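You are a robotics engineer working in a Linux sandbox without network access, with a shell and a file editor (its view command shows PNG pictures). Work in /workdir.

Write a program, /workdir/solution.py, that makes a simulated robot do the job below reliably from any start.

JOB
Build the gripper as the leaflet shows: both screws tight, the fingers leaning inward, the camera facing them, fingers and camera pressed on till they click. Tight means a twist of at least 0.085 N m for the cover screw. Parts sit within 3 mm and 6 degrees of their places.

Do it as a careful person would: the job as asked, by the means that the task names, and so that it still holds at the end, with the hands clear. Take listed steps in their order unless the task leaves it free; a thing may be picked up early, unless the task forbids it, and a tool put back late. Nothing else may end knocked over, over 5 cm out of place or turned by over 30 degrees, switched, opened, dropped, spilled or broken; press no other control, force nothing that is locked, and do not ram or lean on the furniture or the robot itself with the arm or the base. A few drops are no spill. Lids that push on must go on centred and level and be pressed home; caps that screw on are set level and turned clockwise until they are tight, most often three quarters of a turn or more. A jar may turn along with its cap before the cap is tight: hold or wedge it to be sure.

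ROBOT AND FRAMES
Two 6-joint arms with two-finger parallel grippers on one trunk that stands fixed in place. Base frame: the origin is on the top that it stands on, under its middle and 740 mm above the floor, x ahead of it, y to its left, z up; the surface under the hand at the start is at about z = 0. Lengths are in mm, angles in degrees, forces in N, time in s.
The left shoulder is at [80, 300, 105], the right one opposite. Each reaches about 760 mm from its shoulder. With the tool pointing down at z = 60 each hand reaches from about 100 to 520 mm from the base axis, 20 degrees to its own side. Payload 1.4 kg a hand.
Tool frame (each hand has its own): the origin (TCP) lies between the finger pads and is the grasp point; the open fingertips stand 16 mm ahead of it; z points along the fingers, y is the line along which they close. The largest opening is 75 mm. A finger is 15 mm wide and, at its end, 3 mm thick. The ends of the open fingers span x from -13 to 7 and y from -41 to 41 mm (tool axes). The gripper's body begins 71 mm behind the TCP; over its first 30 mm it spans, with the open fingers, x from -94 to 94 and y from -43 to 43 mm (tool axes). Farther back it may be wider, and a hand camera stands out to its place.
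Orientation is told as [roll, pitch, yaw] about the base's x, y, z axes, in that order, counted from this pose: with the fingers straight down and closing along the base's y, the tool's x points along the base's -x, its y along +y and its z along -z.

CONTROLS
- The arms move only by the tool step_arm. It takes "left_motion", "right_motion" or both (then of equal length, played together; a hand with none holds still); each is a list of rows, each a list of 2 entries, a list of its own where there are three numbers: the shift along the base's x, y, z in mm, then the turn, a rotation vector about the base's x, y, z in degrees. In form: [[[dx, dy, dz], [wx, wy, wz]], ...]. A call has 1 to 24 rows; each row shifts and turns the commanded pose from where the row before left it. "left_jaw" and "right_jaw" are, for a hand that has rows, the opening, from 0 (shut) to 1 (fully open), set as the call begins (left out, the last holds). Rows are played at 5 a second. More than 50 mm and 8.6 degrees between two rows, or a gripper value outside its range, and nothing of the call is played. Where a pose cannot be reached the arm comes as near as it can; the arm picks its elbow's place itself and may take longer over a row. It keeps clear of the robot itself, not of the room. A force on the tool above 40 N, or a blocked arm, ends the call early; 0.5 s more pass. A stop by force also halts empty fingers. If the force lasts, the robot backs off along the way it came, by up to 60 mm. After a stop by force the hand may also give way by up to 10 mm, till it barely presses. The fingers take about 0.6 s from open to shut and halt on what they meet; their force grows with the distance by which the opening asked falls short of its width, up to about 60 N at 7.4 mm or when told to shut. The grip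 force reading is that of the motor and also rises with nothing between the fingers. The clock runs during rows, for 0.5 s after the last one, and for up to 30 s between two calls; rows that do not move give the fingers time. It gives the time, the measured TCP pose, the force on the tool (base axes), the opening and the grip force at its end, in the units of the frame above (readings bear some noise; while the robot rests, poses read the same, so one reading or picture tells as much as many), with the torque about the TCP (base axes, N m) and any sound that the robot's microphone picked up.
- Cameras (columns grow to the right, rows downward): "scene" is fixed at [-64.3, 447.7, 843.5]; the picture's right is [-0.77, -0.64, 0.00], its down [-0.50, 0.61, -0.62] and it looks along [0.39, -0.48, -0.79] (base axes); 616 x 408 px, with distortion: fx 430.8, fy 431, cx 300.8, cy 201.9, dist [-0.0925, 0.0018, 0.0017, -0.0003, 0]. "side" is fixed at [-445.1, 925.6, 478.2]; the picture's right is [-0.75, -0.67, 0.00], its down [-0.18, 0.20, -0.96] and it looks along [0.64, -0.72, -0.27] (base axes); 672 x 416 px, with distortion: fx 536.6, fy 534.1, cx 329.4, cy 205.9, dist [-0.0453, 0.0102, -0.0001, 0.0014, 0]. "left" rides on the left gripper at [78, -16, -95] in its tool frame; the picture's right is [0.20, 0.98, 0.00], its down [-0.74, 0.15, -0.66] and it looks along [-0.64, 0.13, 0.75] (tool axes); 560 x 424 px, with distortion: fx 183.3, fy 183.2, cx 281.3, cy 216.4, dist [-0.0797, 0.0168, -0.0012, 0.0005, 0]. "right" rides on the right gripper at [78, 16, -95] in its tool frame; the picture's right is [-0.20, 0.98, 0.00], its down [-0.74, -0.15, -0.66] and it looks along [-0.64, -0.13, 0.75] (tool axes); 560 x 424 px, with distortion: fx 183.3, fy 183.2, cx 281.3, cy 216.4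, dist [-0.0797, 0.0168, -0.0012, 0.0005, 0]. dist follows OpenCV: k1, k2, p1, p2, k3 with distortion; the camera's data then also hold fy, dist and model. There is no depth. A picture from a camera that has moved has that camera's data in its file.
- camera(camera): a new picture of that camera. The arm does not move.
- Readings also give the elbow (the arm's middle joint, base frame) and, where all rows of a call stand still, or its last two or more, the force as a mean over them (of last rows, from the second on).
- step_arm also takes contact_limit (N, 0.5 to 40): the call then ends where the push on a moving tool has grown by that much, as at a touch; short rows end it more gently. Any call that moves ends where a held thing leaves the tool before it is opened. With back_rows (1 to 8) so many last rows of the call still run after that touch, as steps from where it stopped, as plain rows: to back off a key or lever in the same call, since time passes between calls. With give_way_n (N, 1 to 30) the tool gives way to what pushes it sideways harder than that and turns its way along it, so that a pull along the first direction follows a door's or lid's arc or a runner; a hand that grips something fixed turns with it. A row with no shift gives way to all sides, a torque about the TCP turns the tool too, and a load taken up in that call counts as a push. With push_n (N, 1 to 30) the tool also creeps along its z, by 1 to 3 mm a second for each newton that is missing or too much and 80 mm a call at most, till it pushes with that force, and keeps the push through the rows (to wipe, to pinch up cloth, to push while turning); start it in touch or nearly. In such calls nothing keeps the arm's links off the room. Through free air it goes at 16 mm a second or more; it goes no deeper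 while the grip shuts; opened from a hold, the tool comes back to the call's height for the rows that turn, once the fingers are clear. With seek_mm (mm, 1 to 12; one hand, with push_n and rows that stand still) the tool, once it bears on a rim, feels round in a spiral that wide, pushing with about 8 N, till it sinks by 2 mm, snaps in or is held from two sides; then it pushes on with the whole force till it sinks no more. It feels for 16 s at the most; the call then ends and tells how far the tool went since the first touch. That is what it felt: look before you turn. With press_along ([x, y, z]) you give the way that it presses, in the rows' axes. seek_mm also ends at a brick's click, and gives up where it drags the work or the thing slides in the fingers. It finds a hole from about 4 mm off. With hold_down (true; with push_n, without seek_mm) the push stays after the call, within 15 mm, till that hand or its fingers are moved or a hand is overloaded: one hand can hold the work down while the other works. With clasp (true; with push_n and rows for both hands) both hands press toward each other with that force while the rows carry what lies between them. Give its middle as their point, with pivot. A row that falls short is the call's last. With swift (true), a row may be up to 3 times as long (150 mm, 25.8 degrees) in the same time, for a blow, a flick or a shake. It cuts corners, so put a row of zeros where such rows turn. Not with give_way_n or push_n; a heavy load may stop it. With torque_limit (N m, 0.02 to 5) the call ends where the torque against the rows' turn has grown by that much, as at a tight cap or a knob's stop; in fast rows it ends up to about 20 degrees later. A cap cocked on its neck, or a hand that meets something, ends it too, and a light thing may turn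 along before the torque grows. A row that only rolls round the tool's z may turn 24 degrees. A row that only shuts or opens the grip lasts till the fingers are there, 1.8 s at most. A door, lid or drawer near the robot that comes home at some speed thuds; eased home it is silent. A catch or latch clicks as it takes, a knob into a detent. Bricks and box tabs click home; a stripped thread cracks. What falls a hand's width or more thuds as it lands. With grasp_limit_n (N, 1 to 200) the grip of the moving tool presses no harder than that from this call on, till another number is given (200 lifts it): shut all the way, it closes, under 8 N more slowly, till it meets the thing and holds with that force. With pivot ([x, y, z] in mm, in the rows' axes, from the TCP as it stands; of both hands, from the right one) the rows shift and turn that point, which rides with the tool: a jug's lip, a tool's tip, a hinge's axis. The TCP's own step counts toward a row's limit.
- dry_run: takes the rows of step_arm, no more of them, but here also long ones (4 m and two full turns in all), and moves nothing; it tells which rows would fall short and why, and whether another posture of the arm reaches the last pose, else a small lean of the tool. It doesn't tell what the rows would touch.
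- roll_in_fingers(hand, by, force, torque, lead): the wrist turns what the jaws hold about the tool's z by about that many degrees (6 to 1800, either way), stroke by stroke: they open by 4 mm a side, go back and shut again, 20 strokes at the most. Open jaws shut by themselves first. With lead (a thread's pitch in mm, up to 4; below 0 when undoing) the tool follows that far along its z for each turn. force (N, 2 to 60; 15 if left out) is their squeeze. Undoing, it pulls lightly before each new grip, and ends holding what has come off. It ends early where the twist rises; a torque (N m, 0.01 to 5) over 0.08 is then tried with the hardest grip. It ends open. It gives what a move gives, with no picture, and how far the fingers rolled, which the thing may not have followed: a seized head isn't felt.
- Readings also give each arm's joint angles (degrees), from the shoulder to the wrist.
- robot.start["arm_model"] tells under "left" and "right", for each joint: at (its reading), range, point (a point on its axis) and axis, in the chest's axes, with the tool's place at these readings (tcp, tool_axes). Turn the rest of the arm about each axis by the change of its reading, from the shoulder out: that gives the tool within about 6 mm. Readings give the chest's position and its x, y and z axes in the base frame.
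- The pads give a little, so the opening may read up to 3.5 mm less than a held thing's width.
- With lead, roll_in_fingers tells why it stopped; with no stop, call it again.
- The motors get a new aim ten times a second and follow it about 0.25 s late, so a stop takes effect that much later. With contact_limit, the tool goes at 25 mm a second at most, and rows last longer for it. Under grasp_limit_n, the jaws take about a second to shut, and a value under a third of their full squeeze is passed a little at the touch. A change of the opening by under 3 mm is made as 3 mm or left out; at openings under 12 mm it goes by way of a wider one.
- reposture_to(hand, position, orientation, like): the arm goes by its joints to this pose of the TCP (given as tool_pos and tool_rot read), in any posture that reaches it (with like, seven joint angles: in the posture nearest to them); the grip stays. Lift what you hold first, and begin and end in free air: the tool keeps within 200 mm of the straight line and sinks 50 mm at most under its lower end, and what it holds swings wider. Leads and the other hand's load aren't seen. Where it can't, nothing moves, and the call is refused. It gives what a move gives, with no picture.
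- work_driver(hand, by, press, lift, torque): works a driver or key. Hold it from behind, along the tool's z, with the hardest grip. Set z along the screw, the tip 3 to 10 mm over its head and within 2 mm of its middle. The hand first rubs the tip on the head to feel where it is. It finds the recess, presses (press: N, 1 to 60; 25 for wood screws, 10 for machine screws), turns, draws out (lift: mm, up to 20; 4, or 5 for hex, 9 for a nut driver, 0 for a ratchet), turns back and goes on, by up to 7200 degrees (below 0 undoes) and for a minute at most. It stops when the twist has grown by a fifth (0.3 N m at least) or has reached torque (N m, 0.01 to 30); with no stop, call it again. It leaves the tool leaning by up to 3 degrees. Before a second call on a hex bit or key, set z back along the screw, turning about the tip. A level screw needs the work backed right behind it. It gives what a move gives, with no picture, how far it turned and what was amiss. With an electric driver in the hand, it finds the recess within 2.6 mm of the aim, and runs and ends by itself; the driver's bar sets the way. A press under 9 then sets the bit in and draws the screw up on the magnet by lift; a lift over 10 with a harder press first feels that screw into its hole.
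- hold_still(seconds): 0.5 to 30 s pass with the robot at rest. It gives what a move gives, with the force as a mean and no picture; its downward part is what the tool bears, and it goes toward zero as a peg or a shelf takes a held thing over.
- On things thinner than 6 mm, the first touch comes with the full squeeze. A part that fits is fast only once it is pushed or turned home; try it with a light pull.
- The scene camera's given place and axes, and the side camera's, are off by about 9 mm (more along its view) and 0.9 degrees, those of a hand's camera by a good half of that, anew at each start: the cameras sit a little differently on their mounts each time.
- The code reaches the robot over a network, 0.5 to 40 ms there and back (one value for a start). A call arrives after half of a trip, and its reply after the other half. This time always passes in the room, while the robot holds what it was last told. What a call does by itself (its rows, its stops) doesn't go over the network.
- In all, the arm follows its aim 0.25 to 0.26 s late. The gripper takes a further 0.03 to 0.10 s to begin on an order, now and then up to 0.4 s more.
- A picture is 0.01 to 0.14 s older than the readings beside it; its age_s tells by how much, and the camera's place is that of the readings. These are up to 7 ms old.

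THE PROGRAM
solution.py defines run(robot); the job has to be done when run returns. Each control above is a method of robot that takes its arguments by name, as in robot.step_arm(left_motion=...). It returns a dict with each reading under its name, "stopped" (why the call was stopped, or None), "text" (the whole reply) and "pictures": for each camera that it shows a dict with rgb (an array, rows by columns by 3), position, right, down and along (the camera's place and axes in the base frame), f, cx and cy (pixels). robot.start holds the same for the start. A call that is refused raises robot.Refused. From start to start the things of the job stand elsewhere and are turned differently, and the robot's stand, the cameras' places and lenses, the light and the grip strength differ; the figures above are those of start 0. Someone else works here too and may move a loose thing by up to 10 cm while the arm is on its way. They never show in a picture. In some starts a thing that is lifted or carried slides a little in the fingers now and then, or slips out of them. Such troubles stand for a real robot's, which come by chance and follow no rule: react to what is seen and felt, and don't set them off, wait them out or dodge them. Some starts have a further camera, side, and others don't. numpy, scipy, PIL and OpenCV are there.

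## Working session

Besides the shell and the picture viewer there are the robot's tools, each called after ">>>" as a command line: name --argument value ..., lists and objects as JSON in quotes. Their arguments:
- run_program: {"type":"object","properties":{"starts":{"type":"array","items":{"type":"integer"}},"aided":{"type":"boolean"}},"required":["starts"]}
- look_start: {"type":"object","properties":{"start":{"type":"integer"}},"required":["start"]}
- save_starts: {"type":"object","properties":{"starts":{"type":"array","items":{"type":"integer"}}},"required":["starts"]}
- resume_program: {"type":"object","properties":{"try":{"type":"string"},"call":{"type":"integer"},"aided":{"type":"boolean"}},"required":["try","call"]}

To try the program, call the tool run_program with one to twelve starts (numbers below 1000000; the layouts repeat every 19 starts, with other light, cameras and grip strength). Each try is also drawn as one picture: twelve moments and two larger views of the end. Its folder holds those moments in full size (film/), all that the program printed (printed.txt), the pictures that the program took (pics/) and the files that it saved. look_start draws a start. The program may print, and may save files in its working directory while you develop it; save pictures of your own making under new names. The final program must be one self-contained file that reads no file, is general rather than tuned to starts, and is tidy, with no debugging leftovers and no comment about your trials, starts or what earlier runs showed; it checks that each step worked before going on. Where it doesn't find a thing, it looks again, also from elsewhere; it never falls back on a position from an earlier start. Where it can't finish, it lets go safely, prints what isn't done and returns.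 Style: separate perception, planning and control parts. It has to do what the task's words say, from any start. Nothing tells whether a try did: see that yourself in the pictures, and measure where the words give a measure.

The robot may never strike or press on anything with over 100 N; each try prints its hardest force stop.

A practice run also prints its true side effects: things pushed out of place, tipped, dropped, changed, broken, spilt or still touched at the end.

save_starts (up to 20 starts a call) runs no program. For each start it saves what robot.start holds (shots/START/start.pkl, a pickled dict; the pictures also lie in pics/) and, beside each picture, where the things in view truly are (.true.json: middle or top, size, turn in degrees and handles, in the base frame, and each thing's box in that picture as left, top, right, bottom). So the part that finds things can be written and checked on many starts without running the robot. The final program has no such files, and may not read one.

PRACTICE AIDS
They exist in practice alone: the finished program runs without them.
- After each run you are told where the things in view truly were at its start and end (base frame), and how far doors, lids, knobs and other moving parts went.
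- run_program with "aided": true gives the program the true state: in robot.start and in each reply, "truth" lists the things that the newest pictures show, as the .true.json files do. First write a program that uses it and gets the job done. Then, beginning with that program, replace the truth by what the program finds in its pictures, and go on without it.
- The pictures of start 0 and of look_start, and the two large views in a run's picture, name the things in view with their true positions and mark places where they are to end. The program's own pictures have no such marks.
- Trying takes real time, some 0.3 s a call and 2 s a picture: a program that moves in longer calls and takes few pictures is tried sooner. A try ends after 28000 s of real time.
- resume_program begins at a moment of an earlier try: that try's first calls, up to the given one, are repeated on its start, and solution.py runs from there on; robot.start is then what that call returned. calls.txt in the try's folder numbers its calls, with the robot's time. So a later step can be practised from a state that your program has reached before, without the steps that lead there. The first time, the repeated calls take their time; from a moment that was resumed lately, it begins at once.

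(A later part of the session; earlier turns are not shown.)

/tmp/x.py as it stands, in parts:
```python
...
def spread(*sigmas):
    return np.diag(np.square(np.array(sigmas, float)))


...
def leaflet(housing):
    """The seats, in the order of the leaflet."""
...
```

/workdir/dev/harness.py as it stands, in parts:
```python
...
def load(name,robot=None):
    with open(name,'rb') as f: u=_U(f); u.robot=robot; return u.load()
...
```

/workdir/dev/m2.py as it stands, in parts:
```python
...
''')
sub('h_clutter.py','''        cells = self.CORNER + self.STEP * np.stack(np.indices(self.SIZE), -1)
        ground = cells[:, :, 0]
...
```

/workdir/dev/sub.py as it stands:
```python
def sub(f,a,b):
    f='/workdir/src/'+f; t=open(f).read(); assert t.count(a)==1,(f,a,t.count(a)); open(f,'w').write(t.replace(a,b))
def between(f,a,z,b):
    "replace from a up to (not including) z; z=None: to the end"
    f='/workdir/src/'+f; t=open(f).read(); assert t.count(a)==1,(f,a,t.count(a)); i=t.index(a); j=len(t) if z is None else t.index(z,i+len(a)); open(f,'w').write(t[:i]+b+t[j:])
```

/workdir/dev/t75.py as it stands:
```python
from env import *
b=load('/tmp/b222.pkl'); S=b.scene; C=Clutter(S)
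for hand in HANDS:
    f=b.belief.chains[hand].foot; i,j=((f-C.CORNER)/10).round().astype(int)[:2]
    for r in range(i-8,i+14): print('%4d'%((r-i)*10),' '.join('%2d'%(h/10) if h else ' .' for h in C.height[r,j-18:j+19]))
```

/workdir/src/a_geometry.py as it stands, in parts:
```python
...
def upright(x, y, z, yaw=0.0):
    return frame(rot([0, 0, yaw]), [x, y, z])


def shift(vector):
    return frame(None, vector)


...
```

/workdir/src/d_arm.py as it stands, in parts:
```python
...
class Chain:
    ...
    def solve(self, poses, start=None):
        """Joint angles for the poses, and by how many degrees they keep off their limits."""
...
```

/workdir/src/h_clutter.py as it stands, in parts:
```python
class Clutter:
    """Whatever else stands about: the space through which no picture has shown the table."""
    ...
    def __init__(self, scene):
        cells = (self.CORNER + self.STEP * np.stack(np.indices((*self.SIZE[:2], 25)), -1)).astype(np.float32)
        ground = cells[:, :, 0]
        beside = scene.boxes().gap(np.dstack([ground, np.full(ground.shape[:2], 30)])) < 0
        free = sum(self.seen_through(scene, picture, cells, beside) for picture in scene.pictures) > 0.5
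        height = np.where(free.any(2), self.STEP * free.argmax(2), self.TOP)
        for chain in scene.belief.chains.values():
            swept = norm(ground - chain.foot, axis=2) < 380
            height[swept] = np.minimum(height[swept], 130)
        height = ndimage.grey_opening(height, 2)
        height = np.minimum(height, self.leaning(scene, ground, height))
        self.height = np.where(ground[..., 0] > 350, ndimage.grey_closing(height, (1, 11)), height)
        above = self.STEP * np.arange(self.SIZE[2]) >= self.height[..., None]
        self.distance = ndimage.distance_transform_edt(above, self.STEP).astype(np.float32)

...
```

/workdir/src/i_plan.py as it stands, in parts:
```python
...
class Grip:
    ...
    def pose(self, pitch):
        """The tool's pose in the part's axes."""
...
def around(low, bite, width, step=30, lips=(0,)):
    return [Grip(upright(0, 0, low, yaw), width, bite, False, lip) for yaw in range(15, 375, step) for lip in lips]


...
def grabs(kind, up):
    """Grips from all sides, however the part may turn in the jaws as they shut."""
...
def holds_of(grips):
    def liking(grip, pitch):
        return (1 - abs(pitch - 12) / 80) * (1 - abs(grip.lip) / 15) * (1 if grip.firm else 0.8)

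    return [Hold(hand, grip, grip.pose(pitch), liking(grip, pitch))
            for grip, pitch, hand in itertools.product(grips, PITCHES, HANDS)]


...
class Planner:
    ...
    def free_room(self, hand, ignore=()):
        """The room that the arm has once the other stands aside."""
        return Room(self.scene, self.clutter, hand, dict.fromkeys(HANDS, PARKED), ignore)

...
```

```bash
cd /workdir; cat src/g_scene.py; cd dev; python t75.py; cat t71.py
```

```text
# ----------------------------------------------------------------------------
# Perception: finding and following the things on the table
# ----------------------------------------------------------------------------

CELL = 3.0
TABLE = np.stack(np.meshgrid(np.arange(-150, 720, CELL), np.arange(-620, 620, CELL), indexing="ij"), -1)


def colour_share(pictures, colour, height, masking=()):
    """For each cell of the table at that height, the share of the unmasked views that see that colour there."""
    votes, total = 0, 0.05
    for picture in pictures:
        points = apply(picture.view, np.dstack([TABLE, np.broadcast_to(height, TABLE.shape[:2])])).astype(np.float32)
        pixels, distance = picture.project(points).astype(np.float32), norm(points, axis=2)
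        weight = cv2.remap(picture.clear() * (1 - picture.silhouettes(masking, 1)), pixels, None, cv2.INTER_NEAREST)
        weight = weight * (points[..., 2] > 30) * ramp((inv(picture.view)[2, 3] - height) / distance, 0.25, 0.6)
        weight *= np.minimum(1, (280 / distance) ** 2)
        found, wood = (cv2.remap(picture.colour(c), pixels, None, cv2.INTER_LINEAR) for c in (colour, WOOD))
        votes = votes + weight * found
        total = total + weight * (0.2 + 0.8 * np.minimum(found + wood, 1))
    return (votes / total).astype(np.float32)


def blurred(cells, radius):
    return cv2.GaussianBlur(cells, (0, 0), max(radius / CELL, 0.5))


def turns_of(kind, step):
    return np.arange(0, kind.period, step) if kind.period else [0.0]


@dataclass
class Sighting:
    """A pose that a thing may have, how well the pictures agree with it, and how much of them it explains.

    It is clear if no other pose explains nearly as much.
    """
    pose: np.ndarray
    merit: float
    evidence: float
    clear: bool = True


AIM_DOUBT = spread(0.5, 0.5, 0.5, 0.3, 0.3, 0.3)
SLIDES = np.array([[x, 0, z, 0, turn, 0] for x, z, turn in (
    (0, 0, 0), (0, 0, 12), (0, 0, -12), (0, 0, 6), (0, 0, -6), (6, 0, 0), (-6, 0, 0), (0, 6, 0), (0, -6, 0))], float)


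class Scene:
    """What is known of the table, and the ways of learning more from pictures."""

    def __init__(self, start):
        self.belief = Belief(start)
        self.pictures = []

    def all(self, kind):
        return [thing for thing in self.belief.things if thing.kind is kind]

    @property
    def housing(self):
        return self.all(HOUSING)[0]

    def occluders(self, picture, but=None):
        found = picture.own_hand()
        for thing in self.belief.things:
            if thing is not but:
                found.append((thing.kind.shape, self.belief.seen(thing, picture)[0]))
        return found

    def bared(self, eye, points, but=None):
        """Which of the points no thing on the table hides from there."""
        bare = np.ones(len(points), bool)
        for thing in self.belief.things:
            if thing is not but and not thing.hand:
                into = inv(thing.pose)
                bare &= ~thing.kind.shape.hides(apply(into, eye), apply(into, points), 2)
        return bare

    def see_own_hand(self, picture):
        """Learns how the camera sits on the hand from the fingers that it shows."""
        predict = partial(self.belief.seen_hand, picture.hand)
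        expected, slope = predict()
        jaws = Shape.joined([(jaw, shift([0, side * picture.openings[picture.hand] / 2, 0]))
                             for side, jaw in JAWS.items()]).finish(1.5)
        doubt = slope @ self.belief.cov @ slope.T
        starts = [shift([0, 0, depth * np.sqrt(doubt[0, 0] / 25)]) @ expected for depth in (0, -8, 8)]
        fits = [fit_shape(picture, jaws, expected, doubt, [(PALM, start)], start) for start in starts]
        fit = max(filter(None, fits), key=lambda fit: fit.agreement, default=None)
        if fit and fit.agreement > 0.6:
            self.belief.absorb(predict, fit.pose, fit.information, fit.pull)
        self.belief.aim(picture)
        return fit

    def follow(self, thing, picture, start=None):
        """Takes in what a picture tells of a thing, if it shows it about where it should be."""
        self.belief.moved(picture.hand, picture.postures[picture.hand])
        self.belief.aim(picture)
        if thing.hand:
            start = self.notice_slide(thing, picture)
        predict = partial(self.belief.seen, thing, picture)
        expected, slope = predict()
        fit = fit_shape(picture, thing.kind.shape, expected, slope @ self.belief.cov @ slope.T,
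                        self.occluders(picture, thing), start)
        if not fit or fit.quality < 0.95 or (fit.bare < 0.3 and not thing.fitted):
            return None
        if self.belief.surprise(predict, fit.pose, fit.information) > 6:
            return None
        self.belief.absorb(predict, fit.pose, fit.information, fit.pull)
        self.belief.aim(picture)
        return fit

    def take_bearings(self, picture):
        """Learns where the hand is from the housing, or else from the cover on it."""
        return any(self.follow(mark, picture) for mark in [self.housing] + [c for c in self.all(COVER) if c.fitted])

    def seeds(self, kind, pictures, floor, ground=0.0):
        """Places that have this kind's colour and about its size, and around which there is floor."""
        size = kind.shape.high - kind.shape.low
        radius, merit = np.sqrt(size[0] * size[1]) / 2, 0
        masking = [thing for thing in self.belief.things if not thing.hand and kind is not HOUSING
                   and (kind.colour == PALE or thing.kind.colour != PALE)]
        for height in (8, size[2]) if kind is POST else (min(0.6 * size[2], 15) if radius < 25 else 4,):
            share = colour_share(pictures, kind.colour, ground + height, masking)
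            merit = np.maximum(merit, blurred(share, 0.55 * radius) - blurred(share, 1.2 * radius + 6))
        merit *= ramp(blurred(floor, radius + 10), 0.1, 0.3)
        peaks = (merit == cv2.dilate(merit, np.ones((7, 7)))) & (merit > 0.07)
        return TABLE[peaks][np.argsort(-merit[peaks])]

    def views_of(self, point, colour, pictures, count=3):
        """The pictures that show that colour at that point best, from different sides."""
        choices = []
        for picture in pictures:
            seen = apply(picture.view, point)
            pixel = picture.project(seen)
            if picture.shows(seen, 12):
                around = pixel + np.mgrid[-4:5, -4:5].reshape(2, -1).T
                clear, coloured = (sample(image, around).mean() for image in (picture.clear(), picture.colour(colour)))
                shown = clear * min(1, 0.1 + 8 * coloured)
                toward = unit(inv(picture.view)[:3, 3] - point)
                choices.append([shown * ramp(toward[2], 0.2, 0.5) / norm(seen), toward, picture])
        chosen = []
        while len(chosen) < count and choices:
            merit, toward, picture = choices.pop(int(np.argmax([choice[0] for choice in choices])))
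            if merit < 1 / 900:
                break
            chosen.append(picture)
            for choice in choices:
                choice[0] *= 0.6 + 0.4 * ramp(norm(choice[1] - toward), 0, 0.6)
        return chosen

    def guesses(self, kind, poses, reach, views, others):
        """Each of the poses slid over the table to where it suits the views best, the best first."""
        step = max(1.2, reach / 8)
        steps = np.arange(-int(reach / step), int(reach / step) + 1) * step
        grid = np.stack(np.meshgrid(steps, steps, indexing="ij"), -1)
        found = []
        for pose in poses:
            total = 0
            for picture in views:
                outline = Outline(picture, kind.shape, picture.view @ pose, others[picture], most=120)
                moved = np.tensordot(grid, [outline.flow(pose[k, :3]) for k in (0, 1)], 1)
                gap = max(1.3, step * picture.focal[0] / norm(outline.pose[:3, 3]))
                score = outline.colour_score(moved, gap) + (outline.edge_score(moved) if step < 2 else 0)
                total = total + (score + cv2.dilate(score, np.ones((3, 3)))) / 2
            best = np.unravel_index(total.argmax(), total.shape)
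            found.append((total[best] / len(views), shift([*grid[best], 0]) @ pose))
        return sorted(found, key=lambda guess: -guess[0])

    def judge(self, kind, pose, views, others, doubts):
        """Fits a guess to all the views, once for each doubt; gives its merit, its weight of evidence and its new pose."""
        for sigmas in doubts:
            doubt = level_spread(kind, pose, *sigmas)
            fits = {view: fit_shape(view, kind.shape, view.view @ pose, doubt, others[view]) for view in views}
            fits = {view: fit for view, fit in fits.items() if fit}
            information, pull = np.linalg.inv(doubt), np.zeros(6)
            for view, fit in fits.items():
                trust = np.linalg.inv(np.eye(6) / max(fit.merit * fit.bare, 1e-3) + fit.information @ AIM_DOUBT)
                information = information + trust @ fit.information
                pull = pull + trust @ (fit.pull + fit.information @ as_step(inv(view.view @ pose) @ fit.pose))
            pose = pose @ nudge(np.linalg.solve(information, pull))
        if self.intrudes(kind, pose):
            return Sighting(pose, 0, 0)
        merit = sum(fit.merit * fit.bare for fit in fits.values()) / (sum(fit.bare for fit in fits.values()) + 0.3)
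        return Sighting(pose, merit, merit * sum(fit.agreement * fit.length for fit in fits.values()) ** 0.4)

    def identify(self, kind, place, pictures, rests, doubts, count=3):
        """The likeliest pose of such a thing, lying in one of the rests near that place."""
        shape, large = kind.shape, kind.shape.radius > 60
        views = self.views_of(place + min(shape.middle[2], 14) * EZ, kind.colour, pictures, count)
        if not views:
            return Sighting(shift(place), 0, 0)
        others = {picture: self.occluders(picture) for picture in views}
        step = 7.5 if large or kind is PINION else 15
        poses = [upright(*place, turn) @ kind.lying(up) for up in rests
                 for turn in (turns_of(kind, step) if abs(up[2]) > 0.99 else range(0, 360, 15))]
        for reach in (30, 30, 10) if large else (30, 8) if kind is POST else (4 + 0.25 * shape.radius,):
            guesses = self.guesses(kind, poses, reach, views, others)
            poses = [pose for _, pose in guesses[:4 + 4 * len(rests)]]
        chosen = []
        for score, pose in guesses:
            if len(chosen) < 2 + len(rests) and score > max(0.08, 0.6 * guesses[0][0]) and all(
                    kind.unlike(pose, other) > 20 for other in chosen):
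                chosen.append(pose)
        found = [self.judge(kind, pose, views, others, doubts) for pose in chosen]
        best, *rivals = sorted(found, key=lambda sighting: -sighting.evidence) or [Sighting(shift(place), 0, 0)]
        best.clear = not any(rival.evidence > 0.8 * best.evidence and kind.unlike(rival.pose, best.pose) > 20
                             for rival in rivals)
        return best

    def housing_fit(self, view, place):
        """The housing as one picture shows it near that place, however far the arm may err."""
        poses = [upright(*place, 0, turn) for turn in turns_of(HOUSING, 7.5)]
        guesses = self.guesses(HOUSING, poses, 30, [view], {view: view.own_hand()})[:3]
        for aside, (_, pose) in itertools.product([(0, 0), *disc(36, sides=6)], guesses):
            start = view.view @ shift([*aside, 0]) @ pose
            fit = fit_shape(view, HOUSING.shape, start, spread(9, 9, 8, 3, 3, 4), view.own_hand())
            if fit and fit.agreement > 0.78 and fit.score > 0.5:
                return fit
        return None

    def locate_housing(self, hand):
        """Finds the housing in one hand's pictures, which also tells how that arm errs."""
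        pictures = [picture for picture in self.pictures if picture.hand == hand]
        seeds = self.seeds(HOUSING, pictures, colour_share(pictures, WOOD, 0))[:3]
        for seed in [known.pose[:2, 3] for known in self.all(HOUSING)] + list(seeds):
            fits = [(view, self.housing_fit(view, seed)) for view in self.views_of(np.array([*seed, 30]), PALE, pictures, 4)]
            fits = sorted(((view, fit) for view, fit in fits if fit), key=lambda entry: -entry[1].score * entry[1].bare)
            log("housing", hand, [(fit.agreement, fit.score) for _, fit in fits])
            if fits and not self.all(HOUSING):
                pose = inv(fits[0][0].view) @ fits[0][1].pose
                self.belief.add(HOUSING, upright(*pose[:2, 3], 0, yaw_of(pose)), spread(30, 30, 0.05, 0.02, 0.02, 5))
            if any(self.follow(self.housing, view, fit.pose) for view, fit in fits):
                for picture in sorted(pictures, key=lambda picture: norm(apply(picture.view, self.housing.pose[:3, 3]))):
                    self.follow(self.housing, picture)
                for picture in self.pictures:
                    self.belief.aim(picture)
                return True
        return False

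    def boxes(self, but=None):
        return Boxes([(thing.pose, *corners) for thing in self.belief.things
                      if not thing.hand and thing is not but for corners in thing.kind.boxes])

    def taken(self, point, margin=3, but=None):
        """Whether a point lies in a known thing on the table."""
        return self.boxes(but).gap(np.array([[*point, margin]]))[0] < 0

    def intrudes(self, kind, pose):
        """Whether such a thing would lie in a known one of its kind; a screw, in the housing's plate or its bolts."""
        solids = [(thing.pose, *corners) for thing in self.all(kind) if not thing.hand for corners in kind.boxes]
        solids += [(self.housing.pose, *corners) for corners in PLATE if kind is SCREW]
        cores = np.c_[apply(pose, np.mean(kind.boxes, 1)), np.ones(len(kind.boxes))]
        return bool(solids) and Boxes(solids).gap(cores).min() < 0

    def ground(self, places, bearers):
        """The height of what a thing would lie on at each of the places, if those kinds can bear it."""
        height = np.zeros(places.shape[:-1])
        for thing in self.belief.things:
            if thing.kind in bearers and not thing.hand and thing.standing:
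                local = (places - thing.pose[:2, 3]) @ thing.pose[:2, :2]
                for low, high in thing.kind.boxes:
                    over = ((local > low[:2]) & (local < high[:2])).all(-1) & (np.prod((high - low)[:2]) > 410)
                    height = np.where(over, np.maximum(height, thing.pose[2, 3] + high[2]), height)
        return height

    def search(self, kind):
        """Adds the things of this kind that stand on the table or on the housing's plate; gives the places of faint ones."""
        floor = colour_share(self.pictures, WOOD, 0)
        if kind is SCREW:
            floor[norm(TABLE - self.housing.pose[:2, 3], axis=2) < 100] = 1
        seeds = self.seeds(kind, self.pictures, floor)
        places = [place for place in np.c_[seeds, np.minimum(self.ground(seeds, [HOUSING]), 8)]
                  if not self.taken(place + 3 * EZ, 0)]
        doubt = (4, 4, 1, 0.3, 0.3, 4) if kind.shape.radius > 60 else (1.5, 1.5, 1, 0.3, 0.3, 6)
        found = [self.identify(kind, place, self.pictures, [EZ], [doubt]) for place in places[:40 if kind is SCREW else 8]]
        self.debug = [(round(s.merit, 2), s.pose[:2, 3].round().tolist()) for s in found]
        for sighting in sorted(found, key=lambda sighting: -sighting.merit):
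            pose = upright(*sighting.pose[:2, 3], 8 * (sighting.pose[2, 3] > 4), yaw_of(sighting.pose))
            if sighting.merit > (0.12 if kind is PINION else 0.2) and len(self.all(kind)) < kind.count and not self.taken(
                    apply(pose, kind.boxes[0].mean(0)), 0):
                thing = self.belief.add(kind, pose, spread(3, 3, 0.1, 0.1, 0.1, 5))
                thing.clear = sighting.clear
                for picture in self.views_of(apply(pose, kind.boxes[0].mean(0)), kind.colour, self.pictures, 4):
                    self.follow(thing, picture)
        return [sighting.pose[:3, 3] for sighting in sorted(found, key=lambda sighting: -sighting.merit)
                if sighting.merit > 0.12 and not self.taken(apply(sighting.pose, kind.centre), 5)]

    def bearers(self, kind):
        return [HOUSING] + [other for other in (HOLDER, COVER, RACK) if other is not kind]

    def suspects(self, kind, pictures, possible):
        """Where a thing of this kind may lie in any way, the likeliest first, among the possible places."""
        ground = self.ground(TABLE, self.bearers(kind))
        seeds = self.seeds(kind, pictures, np.maximum(colour_share(pictures, WOOD, 0), ground > 0), ground)
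        places = [place for place in np.c_[seeds, self.ground(seeds, self.bearers(kind))]
                  if not self.taken(place + 3 * EZ, 0) and possible(place)]
        doubts = [(3, 3, 3, 10, 10, 8), (1.5, 1.5, 1.5, 5, 5, 4)]
        found = [self.identify(kind, place, pictures, kind.rests, doubts) for place in places[:20 if kind is SCREW else 7]]
        self.debug = [(round(s.merit, 2), s.pose[:3, 3].round().tolist()) for s in sorted(found, key=lambda s: -s.merit)[:4]]
        least = {BLACK: 0.22, DARK: 0.18, PALE: 0.2}.get(kind.colour, 0.04)
        return sorted((sighting for sighting in found if sighting.merit > least), key=lambda sighting: -sighting.merit)

    def recognise(self, kind, pose, pictures):
        """How a thing lies that is thought to have about that pose, by pictures from close by."""
        place = apply(pose, kind.shape.middle)[:2]
        grounds = np.unique(self.ground(place + np.vstack([[0, 0], disc(12, sides=6)]), self.bearers(kind)).round())
        doubts = [(3, 3, 3, 10, 10, 8), (1.5, 1.5, 1.5, 5, 5, 4), (0.7, 0.7, 0.7, 1.5, 1.5, 1.5)]
        best = self.judge(kind, pose, pictures, {picture: self.occluders(picture) for picture in pictures}, doubts)
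        for rests in (kind.rests, directions(30)):
            found = [self.identify(kind, np.r_[place, ground], pictures, rests, doubts, len(pictures)) for ground in grounds]
            best = max(best, *found, key=lambda sighting: sighting.evidence)
            if not 0.1 < best.merit < 0.35:
                break
        return best

    def reconsider(self, thing, pictures):
        """Replaces a thing's pose by what pictures from close by show, if they show such a thing."""
        for picture in pictures:
            self.belief.aim(picture)
        self.belief.things.remove(thing)
        sighting = self.recognise(thing.kind, thing.pose, pictures)
        self.belief.things.append(thing)
        log("recognised", thing.kind.name, sighting.merit, sighting.clear, sighting.pose[2, :3], apply(sighting.pose, thing.kind.shape.middle))
        if sighting.merit < {SCREW: 0.17, PINION: 0.22, POST: 0.25}.get(thing.kind, 0.3):
            return False
        pose = footed(thing.kind, sighting.pose @ thing.kind.alignment(sighting.pose, np.eye(4)), thing.pose[:3, 3])
        self.belief.reset(thing, pose, level_spread(thing.kind, pose, 2, 2, 2, 3, 3, 3))
        thing.clear = True
        for picture in pictures:
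            self.follow(thing, picture)
        return True

    def notice_slide(self, thing, picture):
        """Gives up what is known of how a held thing sits in the fingers, if it has plainly slid."""
        expected, slope = self.belief.seen(thing, picture)
        doubt, others = slope @ self.belief.cov @ slope.T, self.occluders(picture, thing)
        into = adjoint(inv(thing.pose) @ shift([0, 0, 8]))
        stayed = fit_shape(picture, thing.kind.shape, expected, doubt, others)
        if not stayed or stayed.quality > 1.25:
            return None
        most, slid = 0.15, None
        for twist, handicap, starts in (0.5, 0, SLIDES), (3, 0.1, SLIDES[:3]):
            slide = into @ spread(4, 0.3, 4, twist, 10, twist) @ into.T
            for start in starts:
                fit = fit_shape(picture, thing.kind.shape, expected, doubt + slide, others, expected @ nudge(into @ start))
                if fit and fit.quality > 1.08:
                    gain = fit.quality - stayed.quality - handicap - 0.012 * norm(as_step(inv(stayed.pose) @ fit.pose)[3:])
                    if gain > most:
                        most, slid = gain, (fit.pose, slide)
        if slid:
            log("SLID", stayed.quality, most, as_step(thing.pose @ inv(expected) @ slid[0] @ inv(thing.pose)))
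            self.belief.loosen(thing, slid[1])
        return slid and slid[0]

    def find_post(self, pictures):
        """The post stands in the holder, on the side of the key with the red handle."""
        def redness(pose):
            top = apply(pose, [62, 0, 100])
            views = self.views_of(top, RED, pictures)
            return sum(sample(view.colour(RED), view.project(apply(view.view, [top])))[0] for view in views)

        holder = self.all(HOLDER)[0]
        self.belief.relabel(holder, max(HOLDER.likenesses, key=lambda turn: redness(holder.pose @ turn)))
        key, post = (self.belief.add(kind, holder.pose @ shift(place), spread(9, 9, 9, 9, 9, 9))
                     for kind, place in SOCKETS.items())
        for thing, play in (key, [1, 1, 1, 1, 1, 5]), (post, [0.7, 0.7, 0.3, 0.5, 0.5, 1.5]):
            self.belief.assume(partial(self.belief.relative, thing, holder, None), shift(SOCKETS[thing.kind]), play)
        post.company = holder, key
        for picture in self.views_of(apply(post.pose, [0, 0, 60]), PALE, pictures):
            self.follow(post, picture)
 -80  .  .  .  .  .  .  .  .  .  .  .  .  .  .  .  .  .  .  .  .  .  .  .  .  .  .  .  . 13 13 13  .  .  .  .  .  .
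 -70  .  .  .  .  .  .  .  .  .  .  .  .  .  .  .  .  .  .  .  .  .  .  .  .  .  .  .  . 13 13  .  .  .  .  .  .  .
 -60  .  .  .  .  .  .  .  .  .  .  .  .  .  .  .  .  .  .  .  .  .  .  .  .  .  .  .  .  .  .  .  .  .  .  .  .  .
 -50  .  .  .  .  .  .  .  .  .  .  .  .  .  .  .  .  .  .  .  .  .  .  .  .  .  .  .  .  .  .  .  .  .  .  .  .  .
 -40  .  .  .  .  .  .  .  .  .  .  .  .  .  .  .  1  2  2  2  2  .  .  .  .  .  .  .  .  .  .  .  .  .  .  .  .  .
 -30  .  .  .  .  .  .  .  .  1  2  2  2  2  2  2  2  3  4 13 13 13  2  2  1  .  .  .  .  .  .  .  .  .  .  .  .  .
 -20  .  .  .  .  .  .  .  .  1  2  2  2  2  3  3  5 13 13 13 13 13  3  3  3  2  2  2  2  1  .  .  .  .  .  .  .  .
 -10  .  .  .  .  .  .  .  .  1  2  3  3  3  3  4 13 13 13 13 13 13 13  4  4  4  3  3  2  1  .  .  .  .  .  .  .  .
   0  .  .  .  .  .  .  .  .  1  2  3  4  4  4  5 13 13 13 13 13 13 13  5  5  4  4  3  2  1  .  .  .  .  .  .  .  .
  10  .  .  .  .  .  .  .  .  1  2  3  4  5  6  6 13 13 13 13 13 13 13  6  5  4  4  2  2  1  .  .  .  .  .  .  .  .
  20  .  .  .  .  .  .  .  .  1  2  3  4  5  6  7 13 13 13 13 13 13  6  6  5  4  4  2  2  1  .  .  .  .  .  .  .  .
  30  .  .  .  .  .  .  .  .  .  2  3  4  5  6  7 13 13 13 13  5  5  4  5  5  3  3  2  2  .  .  .  .  .  .  .  .  .
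  40  .  .  .  .  .  .  .  .  .  .  .  .  .  .  .  .  .  .  .  .  .  .  .  .  .  .  .  .  .  .  .  .  .  .  .  .  .
  50  .  .  .  .  .  .  .  .  .  .  .  .  .  .  .  .  .  .  .  .  .  .  .  .  .  .  .  .  .  .  .  .  .  .  .  .  .
  60  .  .  .  .  .  .  .  .  .  .  .  .  .  .  .  .  .  .  .  .  .  .  .  .  .  .  .  .  .  .  .  .  .  .  .  .  .
  70  .  .  .  .  .  .  .  .  .  .  .  .  .  .  .  .  .  .  .  .  .  .  .  .  .  .  .  .  .  .  .  .  .  .  .  .  .
  80  .  .  .  .  .  .  .  .  .  2  2  .  .  .  .  .  .  .  .  .  .  .  .  .  .  .  .  .  .  .  .  .  .  .  .  .  .
  90  .  .  .  .  .  .  .  .  .  2  2  .  .  .  .  .  .  .  .  .  .  .  .  .  .  .  .  .  .  .  .  .  .  .  .  .  .
 100  .  .  .  .  .  .  .  .  .  .  .  .  .  .  .  .  .  .  .  .  .  .  .  .  .  .  .  .  .  .  .  .  .  .  .  .  .
 110  .  .  .  .  .  .  .  .  .  .  .  .  .  .  .  .  .  .  .  .  .  .  .  .  .  .  .  .  .  .  .  .  .  .  .  .  .
 120  .  .  .  .  .  .  .  .  .  .  .  .  .  .  .  .  .  .  .  .  .  .  .  .  .  .  .  .  .  .  .  .  .  .  .  .  .
 130  .  .  .  .  .  .  .  .  .  .  .  .  .  .  .  .  .  .  .  .  .  .  .  .  .  .  .  .  .  .  .  .  .  .  .  .  .
 -80  .  .  .  .  .  .  .  2 13 13  .  .  .  .  .  .  .  .  .  .  .  .  .  .  .  .  .  .  .  .  .  .  .  .  .  .  .
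 -70  .  .  .  .  .  .  .  2 13 13 13  .  .  .  .  .  .  .  .  .  .  .  .  .  .  .  .  .  .  .  .  .  .  .  .  .  .
 -60  .  .  .  .  .  .  .  . 13 13 13  .  .  .  .  .  .  .  .  .  .  .  .  .  .  .  .  .  .  .  .  .  .  .  .  .  .
 -50  .  .  .  .  .  .  .  .  .  .  .  .  .  .  .  .  .  .  .  .  .  .  .  .  .  .  .  .  .  .  .  .  .  .  .  .  .
 -40  .  .  .  .  .  .  .  .  .  .  .  .  .  .  .  .  .  .  .  .  .  .  .  .  .  .  .  .  .  .  .  .  .  .  .  .  .
 -30  .  .  .  .  .  .  .  .  .  .  .  .  .  1  2  2  2 13 13  6  1  2  2  2  2  1  .  .  .  .  .  .  .  .  .  .  .
 -20  .  .  .  .  .  .  .  .  .  1  2  2  2  2  3  3 13 13 13 13  3  3  2  2  2  2  2  2  .  .  .  .  .  .  .  .  .
 -10  .  .  .  .  .  .  .  .  .  1  2  2  3  3  3  4 13 13 13 13 13 13  4  3  3  3  3  2  .  .  .  .  .  .  .  .  .
   0  .  .  .  .  .  .  .  .  .  1  2  2  3  3  4  5 13 13 13 13 13 13 13  4  4  4  3  3  2  .  .  .  .  .  .  .  .
  10  .  .  .  .  .  .  .  .  .  1  2  2  3  4  4  5 13 13 13 13 13 13 13  4  4  4  4  3  2  .  .  .  .  .  .  .  .
  20  .  .  .  .  .  .  .  .  .  1  2  3  4  4  4  5 13 13 13 13 13 13 13  .  5  5  4  3  .  .  .  .  .  .  .  .  .
  30  .  .  .  .  .  .  .  .  .  1  2  3  4  4  4  5  5  5 13 13 13 13  7  .  5  5  4  2  .  .  .  .  .  .  .  .  .
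  40  .  .  .  .  .  .  .  .  .  .  .  .  .  .  .  .  .  .  .  .  .  .  .  .  .  .  .  .  .  .  .  .  .  .  .  .  .
  50  .  .  .  .  .  .  .  .  .  .  .  .  .  .  .  .  .  .  .  .  .  .  .  .  .  .  .  .  .  .  .  .  .  .  .  .  .
  60  .  .  .  .  .  .  .  .  .  .  .  .  .  .  .  .  .  .  .  .  .  .  .  .  .  .  .  .  .  .  .  .  .  .  .  .  .
  70  .  .  .  .  .  .  .  .  .  .  .  .  .  .  .  .  .  .  .  .  .  .  .  .  .  .  .  .  .  .  .  .  .  .  .  .  .
  80  .  .  .  .  .  .  .  .  .  .  .  .  .  .  .  .  .  .  .  .  .  .  .  .  .  .  .  .  .  .  .  .  .  .  .  .  .
  90  .  .  .  .  .  .  .  .  .  .  .  .  .  .  .  .  .  .  .  .  .  .  .  .  .  .  .  .  .  .  .  .  .  .  .  .  .
 100  .  .  .  .  .  .  .  .  .  .  .  .  .  .  .  .  .  .  .  .  .  .  .  .  .  .  .  .  .  .  .  .  .  .  .  .  .
 110  .  .  .  .  .  .  .  .  .  .  .  .  .  .  .  .  .  .  .  .  .  .  .  .  .  .  .  .  .  .  .  .  .  .  .  .  .
 120  .  .  .  .  .  .  .  .  .  .  .  .  .  .  .  .  .  .  .  .  .  .  .  .  .  .  .  .  .  .  .  .  .  .  .  .  .
 130  .  .  .  .  .  .  .  .  .  .  .  .  .  .  .  .  .  .  .  .  .  .  .  .  .  .  .  .  .  .  .  .  .  .  .  .  .
from rp import *
b,start,F=surveyed('053_start222',222); S=b.scene
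for kind in LOOSE_KINDS[1:]:
    if kind is not PINION: S.search(kind)
save(b,'/tmp/b222.pkl')
def pics(cs):
    return [pic_from(b,F[c],start) for c in cs]
for cs in ([77,81,85,89],[91,94,97,100],[91,94,97,100,102,105]):
    P=pics(cs); kind=PINION
    ground=S.ground(TABLE,S.bearers(kind)); floor=np.maximum(colour_share(P,WOOD,0),ground>0)
    seeds=S.seeds(kind,P,floor,ground); print(cs,'seeds',seeds[:5], 'all', S.seeds(kind,P,floor*0+1,ground)[:5])
    k=np.unravel_index(norm(TABLE-[102,244],axis=2).argmin(),TABLE.shape[:2]); print('floor',blurred(floor,24)[k], 'share',colour_share(P,GOLD,5.4)[k])
    su=S.suspects(kind,P,lambda p:True); print(S.debug)
    s=S.identify(kind,np.array([102,244,0.]),P,kind.rests,[(3, 3, 3, 10, 10, 8), (1.5, 1.5, 1.5, 5, 5, 4)]); print('ident',s.merit,s.pose[:3,3],s.pose[2,:3])
    s=S.recognise(kind,shift([102,244,0.]),P); print('recog',s.merit,s.pose[:3,3],s.pose[2,:3])
```

```bash
cd /workdir/dev; python - <<'E'
from sub import *
sub('h_clutter.py','''            height[swept] = np.minimum(height[swept], 130)
''','''            height[swept] = np.minimum(height[swept], 130)
            height[(np.abs(ground - chain.foot)[..., :2] < [50, 115]).all(2)] = 0
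''')
E
cd /workdir; sed -n 1,20p dev/env.py; cd dev; timeout 500 python t74.py
```

```text
import glob as _g
for _f in sorted(_g.glob('/workdir/src/*.py'))+['/workdir/dev/harness.py']: exec(compile(open(_f).read(),_f,'exec'))
TRUE_NAME={'motor':'gripper motor','pinion':'drive pinion','toothed slide':'toothed slide','finger':'gripper finger','fingertip':'fingertip','screw':'cover screw','camera':'wrist camera','cover':'slotted cover','camera post':'camera post','tool holder':'tool holder','key':'t-handle hex key'}
def true_pose(kind,t):
    return upright(*t['centre'][:2],t['foot_top_z'][0],t['yaw'])@shift(-kind.shape.middle*[1,1,0])
def all_truth(D):
    T={}
    for L in [D['start'].get('truth')]+[e.get('truth') for e in D['log']]:
        for t in L or []: T[(t['name'],tuple(t['centre']))]=t
    return list(T.values())
old data: gap at first refused 98 [-25.03 -17.97 -10.62  -5.49  -3.35  -2.2 ]
(102, 244) none 0.6147968769073486
(103.5, 243) none 0.6091644763946533
(95, 230) none 0.6149415969848633
(110, 260) none 0.596454381942749
(120, 300) none 0.6140213012695312
(105, 350) none 0.6358332633972168
(80, 190) none 0.6724328994750977
(100, -240) none 0.626793384552002
(90, -210) none 0.6360952854156494
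```

```bash
cd /workdir; ls runs | tail -20; ls runs/053_start222 runs/053_start222/film; tail -30 runs/053_start222/printed.txt; grep -n "JAW_BALLS\|def hand_balls" -A6 src/d_arm.py | head -60
```

```text
051_start208
051_start209
051_start210
051_start211
052_start212
052_start213
052_start214
052_start215
052_start216
053_start217
053_start218
053_start219
053_start220
053_start221
053_start222
053_start223
053_start224
053_start225
055_start222
056_start222
runs/053_start222:
calls.txt
film
film.png
pics
printed.txt
solution.py

runs/053_start222/film:
00_0s.png
01_18s.png
02_37s.png
03_68s.png
04_85s.png
05_105s.png
06_163s.png
07_198s.png
08_241s.png
09_306s.png
10_364s.png
11_414s.png
Done: fit the motor.
103:JAW_BALLS = jaw_balls()
104-
105-
106:def hand_balls(opening, lens):
107-    """Balls that fill the hand; those far from the fingertips are grown by a margin."""
108:    jaw = JAW_BALLS + [0, opening / 2, 0, 0]
109-    lens = lens + [8, 0, -9]
110-    balls = np.vstack([line_of_balls([x, -36, -85], [x, 36, -85], 17, 30) for x in (-12, -45, -78)]
111-                      + [line_of_balls([-44, 0, -115], [-44, 0, -175], 31, 35), [[-78, 0, -115, 24], [*lens, 20]],
112-                         line_of_balls(lens, [-15, 0, -122], 8, 16), jaw, jaw * [1, -1, 1, 1]])
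113-    balls[:, 3] += 0.05 * np.maximum(norm(balls[:, [0, 2]] - [0, 15], axis=1) - 12, 0)
114-    return balls
```

```bash
cd /workdir/dev; cat > t76.py <<'E'
from env import *
b=load('/tmp/b222.pkl'); S=b.scene; b.planner.clutter=Clutter(S); b.seats=leaflet(S.housing); s=b.seats[1]
P=b.planner
for xy in ((102,244),(120,300),(80,190),(130,244),(150,244)):
    t=b.belief.add(PINION,upright(*xy,0,-41),spread(1,1,1,1,1,1))
    for name,grips in (('GRIPS',GRIPS[PINION]),('grabs',grabs(PINION,EZ)),('lips',around(1.6,7.4,27.4,15,(0,4,-4,7,-7)))):
        holds=holds_of(grips)
        for hand in HANDS:
            room=P.free_room(hand,[t]); H=[h for h in holds if h.hand==hand]
            tools=np.array([t.pose@h.pose for h in H]); q,spare=room.arm.solve(tools)
            q2,spare2=room.arm.solve(shift([0,0,30])@tools)
            ok=(spare>2.5)&(spare2>2.5)
            if ok.any():
                g=room.gap(q[ok],H[0].grip.opening); g2=room.gap(q2[ok],H[0].grip.opening)
                k=np.minimum(g,g2).argmax()
                c=room.clutter; room.clutter=None; g3=np.minimum(room.gap(q[ok],H[0].grip.opening),room.gap(q2[ok],H[0].grip.opening))
                print(xy,name,hand,'reach',ok.sum(),'best gap',g[k].round(1),g2[k].round(1),'noclutter',g3.max().round(1),tools[ok][g3.argmax()][:3,2].round(2))
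            else: print(xy,name,hand,'no reach')
    b.belief.things.remove(t)
E
python t76.py
```

```text
(102, 244) GRIPS left reach 90 best gap -17.4 -22.0 noclutter -22.0 [-0.31  0.15 -0.94]
(102, 244) GRIPS right reach 21 best gap -28.1 -26.6 noclutter -28.1 [-0.44  0.65 -0.62]
(102, 244) grabs left reach 179 best gap -11.1 -20.5 noclutter -20.5 [-0.46  0.09 -0.88]
(102, 244) grabs right reach 43 best gap -25.6 -24.7 noclutter -25.6 [-0.59  0.52 -0.62]
(102, 244) lips left reach 892 best gap -8.3 -14.4 noclutter -14.4 [-0.46  0.09 -0.88]
(102, 244) lips right reach 222 best gap -21.2 -21.2 noclutter -21.2 [-0.59  0.52 -0.62]
(120, 300) GRIPS left reach 83 best gap -25.2 -26.6 noclutter -26.6 [-0.28 -0.19 -0.94]
(120, 300) GRIPS right reach 9 best gap -53.3 -52.6 noclutter -53.3 [-0.44  0.65 -0.62]
(120, 300) grabs left reach 166 best gap -25.2 -26.9 noclutter -26.9 [-0.28 -0.19 -0.94]
(120, 300) grabs right reach 19 best gap -46.1 -44.9 noclutter -46.1 [-0.59  0.52 -0.62]
(120, 300) lips left reach 836 best gap -19.1 -25.4 noclutter -25.4 [-0.31 -0.35 -0.88]
(120, 300) lips right reach 93 best gap -42.1 -40.8 noclutter -42.1 [-0.59  0.52 -0.62]
(80, 190) GRIPS left reach 99 best gap -2.2 -6.7 noclutter -6.7 [-0.1   0.14 -0.98]
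(80, 190) GRIPS right reach 50 best gap -6.5 -6.9 noclutter -6.9 [-0.4   0.59 -0.71]
(80, 190) grabs left reach 198 best gap -6.8 -6.2 noclutter -6.8 [-0.04  0.06 -1.  ]
(80, 190) grabs right reach 100 best gap -5.6 -6.1 noclutter -6.1 [-0.23  0.67 -0.71]
(80, 190) lips left reach 996 best gap -1.2 -0.2 noclutter -1.2 [-0.1   0.14 -0.98]
(80, 190) lips right reach 501 best gap -1.0 -1.5 noclutter -1.5 [-0.23  0.67 -0.71]
(130, 244) GRIPS left reach 95 best gap -3.7 -3.8 noclutter -3.4 [-0.57 -0.04 -0.82]
(130, 244) GRIPS right reach 19 best gap -9.4 -9.6 noclutter -9.6 [-0.4   0.59 -0.71]
(130, 244) grabs left reach 193 best gap -4.0 -4.3 noclutter -4.1 [-0.57 -0.04 -0.82]
(130, 244) grabs right reach 42 best gap -9.3 -9.5 noclutter -9.5 [-0.4   0.59 -0.71]
(130, 244) lips left reach 953 best gap -2.6 -2.8 noclutter 1.3 [-0.47 -0.03 -0.88]
(130, 244) lips right reach 211 best gap -4.9 -5.0 noclutter -5.0 [-0.4   0.59 -0.71]
(150, 244) GRIPS left reach 101 best gap -2.7 -2.9 noclutter 1.4 [-0.34 -0.02 -0.94]
(150, 244) GRIPS right reach 16 best gap -12.2 -10.9 noclutter -12.2 [-0.44  0.65 -0.62]
(150, 244) grabs left reach 204 best gap -3.3 -3.4 noclutter 1.4 [-0.34 -0.02 -0.94]
(150, 244) grabs right reach 42 best gap -11.1 -4.0 noclutter -11.1 [-0.51  0.44 -0.74]
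(150, 244) lips left reach 1000 best gap 1.4 6.8 noclutter 1.4 [-0.34 -0.02 -0.94]
(150, 244) lips right reach 210 best gap -7.9 -3.7 noclutter -6.7 [-0.43  0.38 -0.82]
```

```bash
cd /workdir/dev; cat t50.py; python t50.py 053_start222 91,94,97,100,102,105; cat ../src/j_control.py
```

```text
from env import *
import sys
run=sys.argv[1]; calls=list(map(int,sys.argv[2].split(',')))
P=pics_by_call(run); ims=[]
for c in calls:
    im=cv2.imread(P[c])[...,::-1].copy(); im=(255*(im/255)**.75).astype(np.uint8)
    if len(sys.argv)>3:
        x0,y0,x1,y1=map(int,sys.argv[3].split(',')); im=cv2.resize(im[y0:y1,x0:x1],None,fx=420/(x1-x0),fy=420/(x1-x0),interpolation=cv2.INTER_CUBIC)
    else: im=cv2.resize(im,None,fx=.75,fy=.75,interpolation=cv2.INTER_AREA)
    cv2.putText(im,f"{c} {os.path.basename(P[c])[-9:-4]}",(5,18),0,.6,(255,0,0),2); ims.append(im)
sheet(ims,4)


# ----------------------------------------------------------------------------
# Control
# ----------------------------------------------------------------------------

FULL_OPENING = 75.0


class Trouble(Exception):
    """A step did not work out."""


class Hopeless(Exception):
    """Trying again would be of no use."""


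class Rig:
    """The robot's newest readings, and its cameras."""

    def __init__(self, robot, belief):
        self.robot, self.belief = robot, belief
        self.postures, self.openings = {}, {}
        self.note(robot.start)

    def note(self, reading):
        self.reading = reading
        for hand in HANDS:
            self.postures[hand] = self.belief.posture(reading, hand)
            self.openings[hand] = reading[hand + "_opening"]

    def picture(self, hand, reply=None):
        reply = reply or self.robot.camera(camera=hand)
        picture = Picture(reply["pictures"][hand], hand, dict(self.postures), dict(self.openings))
        self.belief.moved(hand, picture.postures[hand])
        self.belief.aim(picture)
        return picture


class Arm:
    """Moves one arm by its joints, and makes up for their softness and friction."""
    STIFFNESS = np.radians([80, 80, 80, 10, 10, 10])
    FRICTION = np.array([0.2, 0.34, 0.32, 0.27, 0.28, 0.22])

    def __init__(self, rig, hand):
        self.rig, self.hand, self.chain = rig, hand, rig.belief.chains[hand]
        self.aim, self.sounds = self.posture, []
        self.sag, self.sag_doubt = np.zeros(6), 0.1
        self.stiff, self.shut = False, False

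    @property
    def posture(self):
        return self.rig.postures[self.hand]

    @property
    def opening(self):
        return self.rig.openings[self.hand]

    @property
    def true(self):
        return self.rig.belief.arm(self.hand)

    @property
    def pose(self):
        return self.true.pose(self.posture)

    @property
    def force(self):
        reading = self.rig.reading
        return np.array(reading.get(self.hand + "_mean force", reading[self.hand + "_contact_force"]))

    @property
    def held_back(self):
        """Whether the tool trails far behind its aim and strains toward it."""
        return norm((self.true.pose(self.aim - self.sag) - self.pose)[:3, 3]) > 10 and norm(self.force) > 8

    def play(self, aims, rest=0, opening=None, **options):
        """Plays one row for each aim, and some still ones; tells whether a torque limit ended them."""
        aims = [self.aim, *aims]
        aims = aims[:1] + [aim for a, b in zip(aims, aims[1:]) for aim in np.linspace(a, b, self.rows_for(a, b) + 1)[1:]]
        aims += aims[-1:] * rest
        if opening is not None:
            self.shut = opening == 0
            options[self.hand + "_jaw"] = float(np.clip(opening / FULL_OPENING, 0, 1))
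        for first in range(0, len(aims) - 1, 24):
            batch = aims[first:first + 25]
            poses = self.chain.links(batch)[0]
            rows = [[(b[:3, 3] - a[:3, 3]).round(5).tolist(), rotvec(b[:3, :3] @ a[:3, :3].T).round(5).tolist()]
                    for a, b in zip(poses, poses[1:])]
            try:
                reply = self.rig.robot.step_arm(**{self.hand + "_motion": rows}, **options)
            except self.rig.robot.Refused as refusal:
                raise Trouble(f"the {self.hand} arm refused a move: {refusal}") from refusal
            self.rig.note(reply)
            self.sounds += [sound for sound in ("snap", "click") if sound in str(reply.get("heard"))]
            stopped = reply["stopped"] or next((key for key in reply if "out of reach" in key), None)
            if stopped:
                self.aim, self.sag_doubt = self.posture, 0.3
                if "torque" in stopped:
                    return True
                raise Trouble(f"the {self.hand} arm fell short: {stopped}")
            self.aim = batch[-1]
        return False

    def rows_for(self, start, goal):
        a, b = self.chain.links([start, goal])[0]
        return int(max(norm(b[:3, 3] - a[:3, 3]) / 48, norm(rotvec(b[:3, :3] @ a[:3, :3].T)) / 8.4)) + 1

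    def eased(self, start, goal, pace):
        """Aims from start to goal that begin and end gently and go at most pace mm a row."""
        poses = self.chain.links(np.linspace(start, goal, 13))[0]
        length = max(max(norm(b[:3, 3] - a[:3, 3]) / pace, norm(rotvec(b[:3, :3] @ a[:3, :3].T)) / 8)
                     for a, b in zip(poses, poses[1:])) * 12
        if length < 1:
            return [goal] * bool(length > 1e-6)
        count = int(length) + 3
        steps = np.minimum(np.minimum(np.arange(count) + 0.7, count - np.arange(count) - 0.3), 2)
        return list(start + (goal - start) * (np.cumsum(steps) / steps.sum())[:, None])

    def drag(self, lead):
        """How far friction keeps the joints behind an aim that led them by so much."""
        return self.FRICTION * np.tanh(lead / 0.5)

    def learn_sag(self, before):
        """Notes where the joints hang in free air, after a move from that posture."""
        self.sag_doubt += 0.001 + (0.02 * norm(self.posture - before)) ** 2
        gain = self.sag_doubt / (self.sag_doubt + 0.025)
        self.sag = self.sag + gain * (self.aim - self.posture - self.drag(self.aim - self.sag - before) - self.sag)
        self.sag_doubt *= 1 - gain

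    def aim_for(self, posture, start):
        """The aim that brings the joints from start to that posture in free air."""
        lead = posture - start
        for _ in range(4):
            lead = posture - start + self.drag(lead)
        return start + self.sag + lead

    def travel(self, path, opening=None, pace=40):
        stops = [self.posture]
        for posture in path:
            if np.abs(posture - stops[-1]).max() > 1e-3:
                stops.append(posture)
        ends = [self.aim] + [self.aim_for(b, a) for a, b in zip(stops, stops[1:])]
        self.play([aim for a, b in zip(ends, ends[1:]) for aim in self.eased(a, b, pace)], 1, opening)
        self.learn_sag(stops[max(len(stops) - 2, 0)])

    def solve(self, goal):
        (posture,), (room,) = self.true.solve(goal, self.posture)
        if room < 0.3:
            raise Trouble(f"the {self.hand} arm cannot reach that far")
        return posture

    def toward(self, goal):
        """One move toward a pose in free air."""
        before = self.posture
        aims = self.eased(self.aim, self.aim_for(self.solve(goal), before), 12)
        self.play(aims, int(not aims))
        self.learn_sag(before)

    def miss(self, goal, point):
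        """By how much a point of the tool, and the tool's axes, fall short of a goal."""
        pose = self.pose
        return np.r_[apply(goal, point) - apply(pose, point), rotvec(goal[:3, :3] @ pose[:3, :3].T)]

    def settle(self, goal, within=1.0, point=(0, 0, 10)):
        """Moves toward a pose again and again, until a point of the tool lies close to where it should.

        If the tool stays above it, something bears it, and the joints have not been hanging free.
        """
        sag = self.sag
        for _ in range(6):
            self.toward(goal)
            miss = self.miss(goal, point)
            if norm(miss[:2]) < within and abs(miss[2]) < max(within, 0.8) and norm(miss[3:]) < 0.6 + 0.3 * within:
                return
        if miss[2] < -1.5:
            self.sag = sag

    def strain(self, force, point, torque=(0, 0, 0)):
        """How far the joints' aims must lead them for the tool to exert a force at a point."""
        rates = self.true.rates(self.posture, point)
        return (np.degrees(rates[:, :3]) @ force / 1000 + rates[:, 3:] @ torque) / self.STIFFNESS

    def slide(self, poses, rest=1, **options):
        """Leads the tool through poses, one a row, without minding whether it can follow."""
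        postures, room = self.true.solve(poses, self.posture)
        if room.min() < 0:
            raise Trouble(f"the {self.hand} arm cannot reach that far")
        lead = self.aim_for(postures[-1], self.posture) - postures[-1]
        return self.play(list(postures + lead), rest, **options)

    def rise(self, height):
        """Goes straight up, gently at first, and no farther than the joints allow."""
        start = self.pose
        poses = np.array([shift([0, 0, height * share]) @ start for share in (0.07, 0.17, 0.33, 0.53, 0.75, 0.92, 1)])
        poses = poses[self.true.solve(poses, self.posture)[1] > 0.5]
        if len(poses):
            self.slide(poses)

    def creep(self, way, distance):
        """Moves a short distance that way against a light resistance, bit by bit."""
        start = self.pose
        for lead in np.arange(0, 4, 0.3):
            self.slide([shift((distance + lead) * way) @ start])
            log("creep", lead, (self.pose - start)[:3, 3], self.force)
            if (self.pose - start)[:3, 3] @ way > distance - 0.15:
                break
        self.relax()

    def twist_through(self, tools):
        """Turns what the jaws hold through these poses; tells up to which one, and the torque (N m) against it there."""
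        stopped = self.slide(tools[1:len(tools) - 4 * self.stiff], 0, torque_limit=0.2)
        reached = int(np.argmax((tools[:, :3, :3] * self.pose[:3, :3]).sum((1, 2))))
        self.stiff = stopped or self.rig.reading[self.hand + "_moment"][2] > 0.12
        if not self.stiff or reached + 4 >= len(tools):
            return reached, 0.0
        twists = []
        for reached in range(reached + 1, reached + 5):
            self.slide(tools[reached:reached + 1], 0)
            twists.append(self.rig.reading[self.hand + "_moment"][2])
        log("twists", reached, twists)
        return reached, np.mean(twists[1:])

    def push(self, pose, force, point, rest=2, pace=6):
        """Holds the tool at a pose and presses downward at a point of it."""
        aim = self.solve(pose) + self.sag + self.strain(-force * EZ, apply(pose, point))
        self.play(self.eased(self.aim, aim, pace), rest)

    def relax(self):
        """Ends all pushing where the tool stands."""
        self.play(self.eased(self.aim, self.posture + self.sag, 10), 1)

    def jaws(self, opening, rows=2, **options):
        self.play([], rows, opening, **options)
        return self.opening
```

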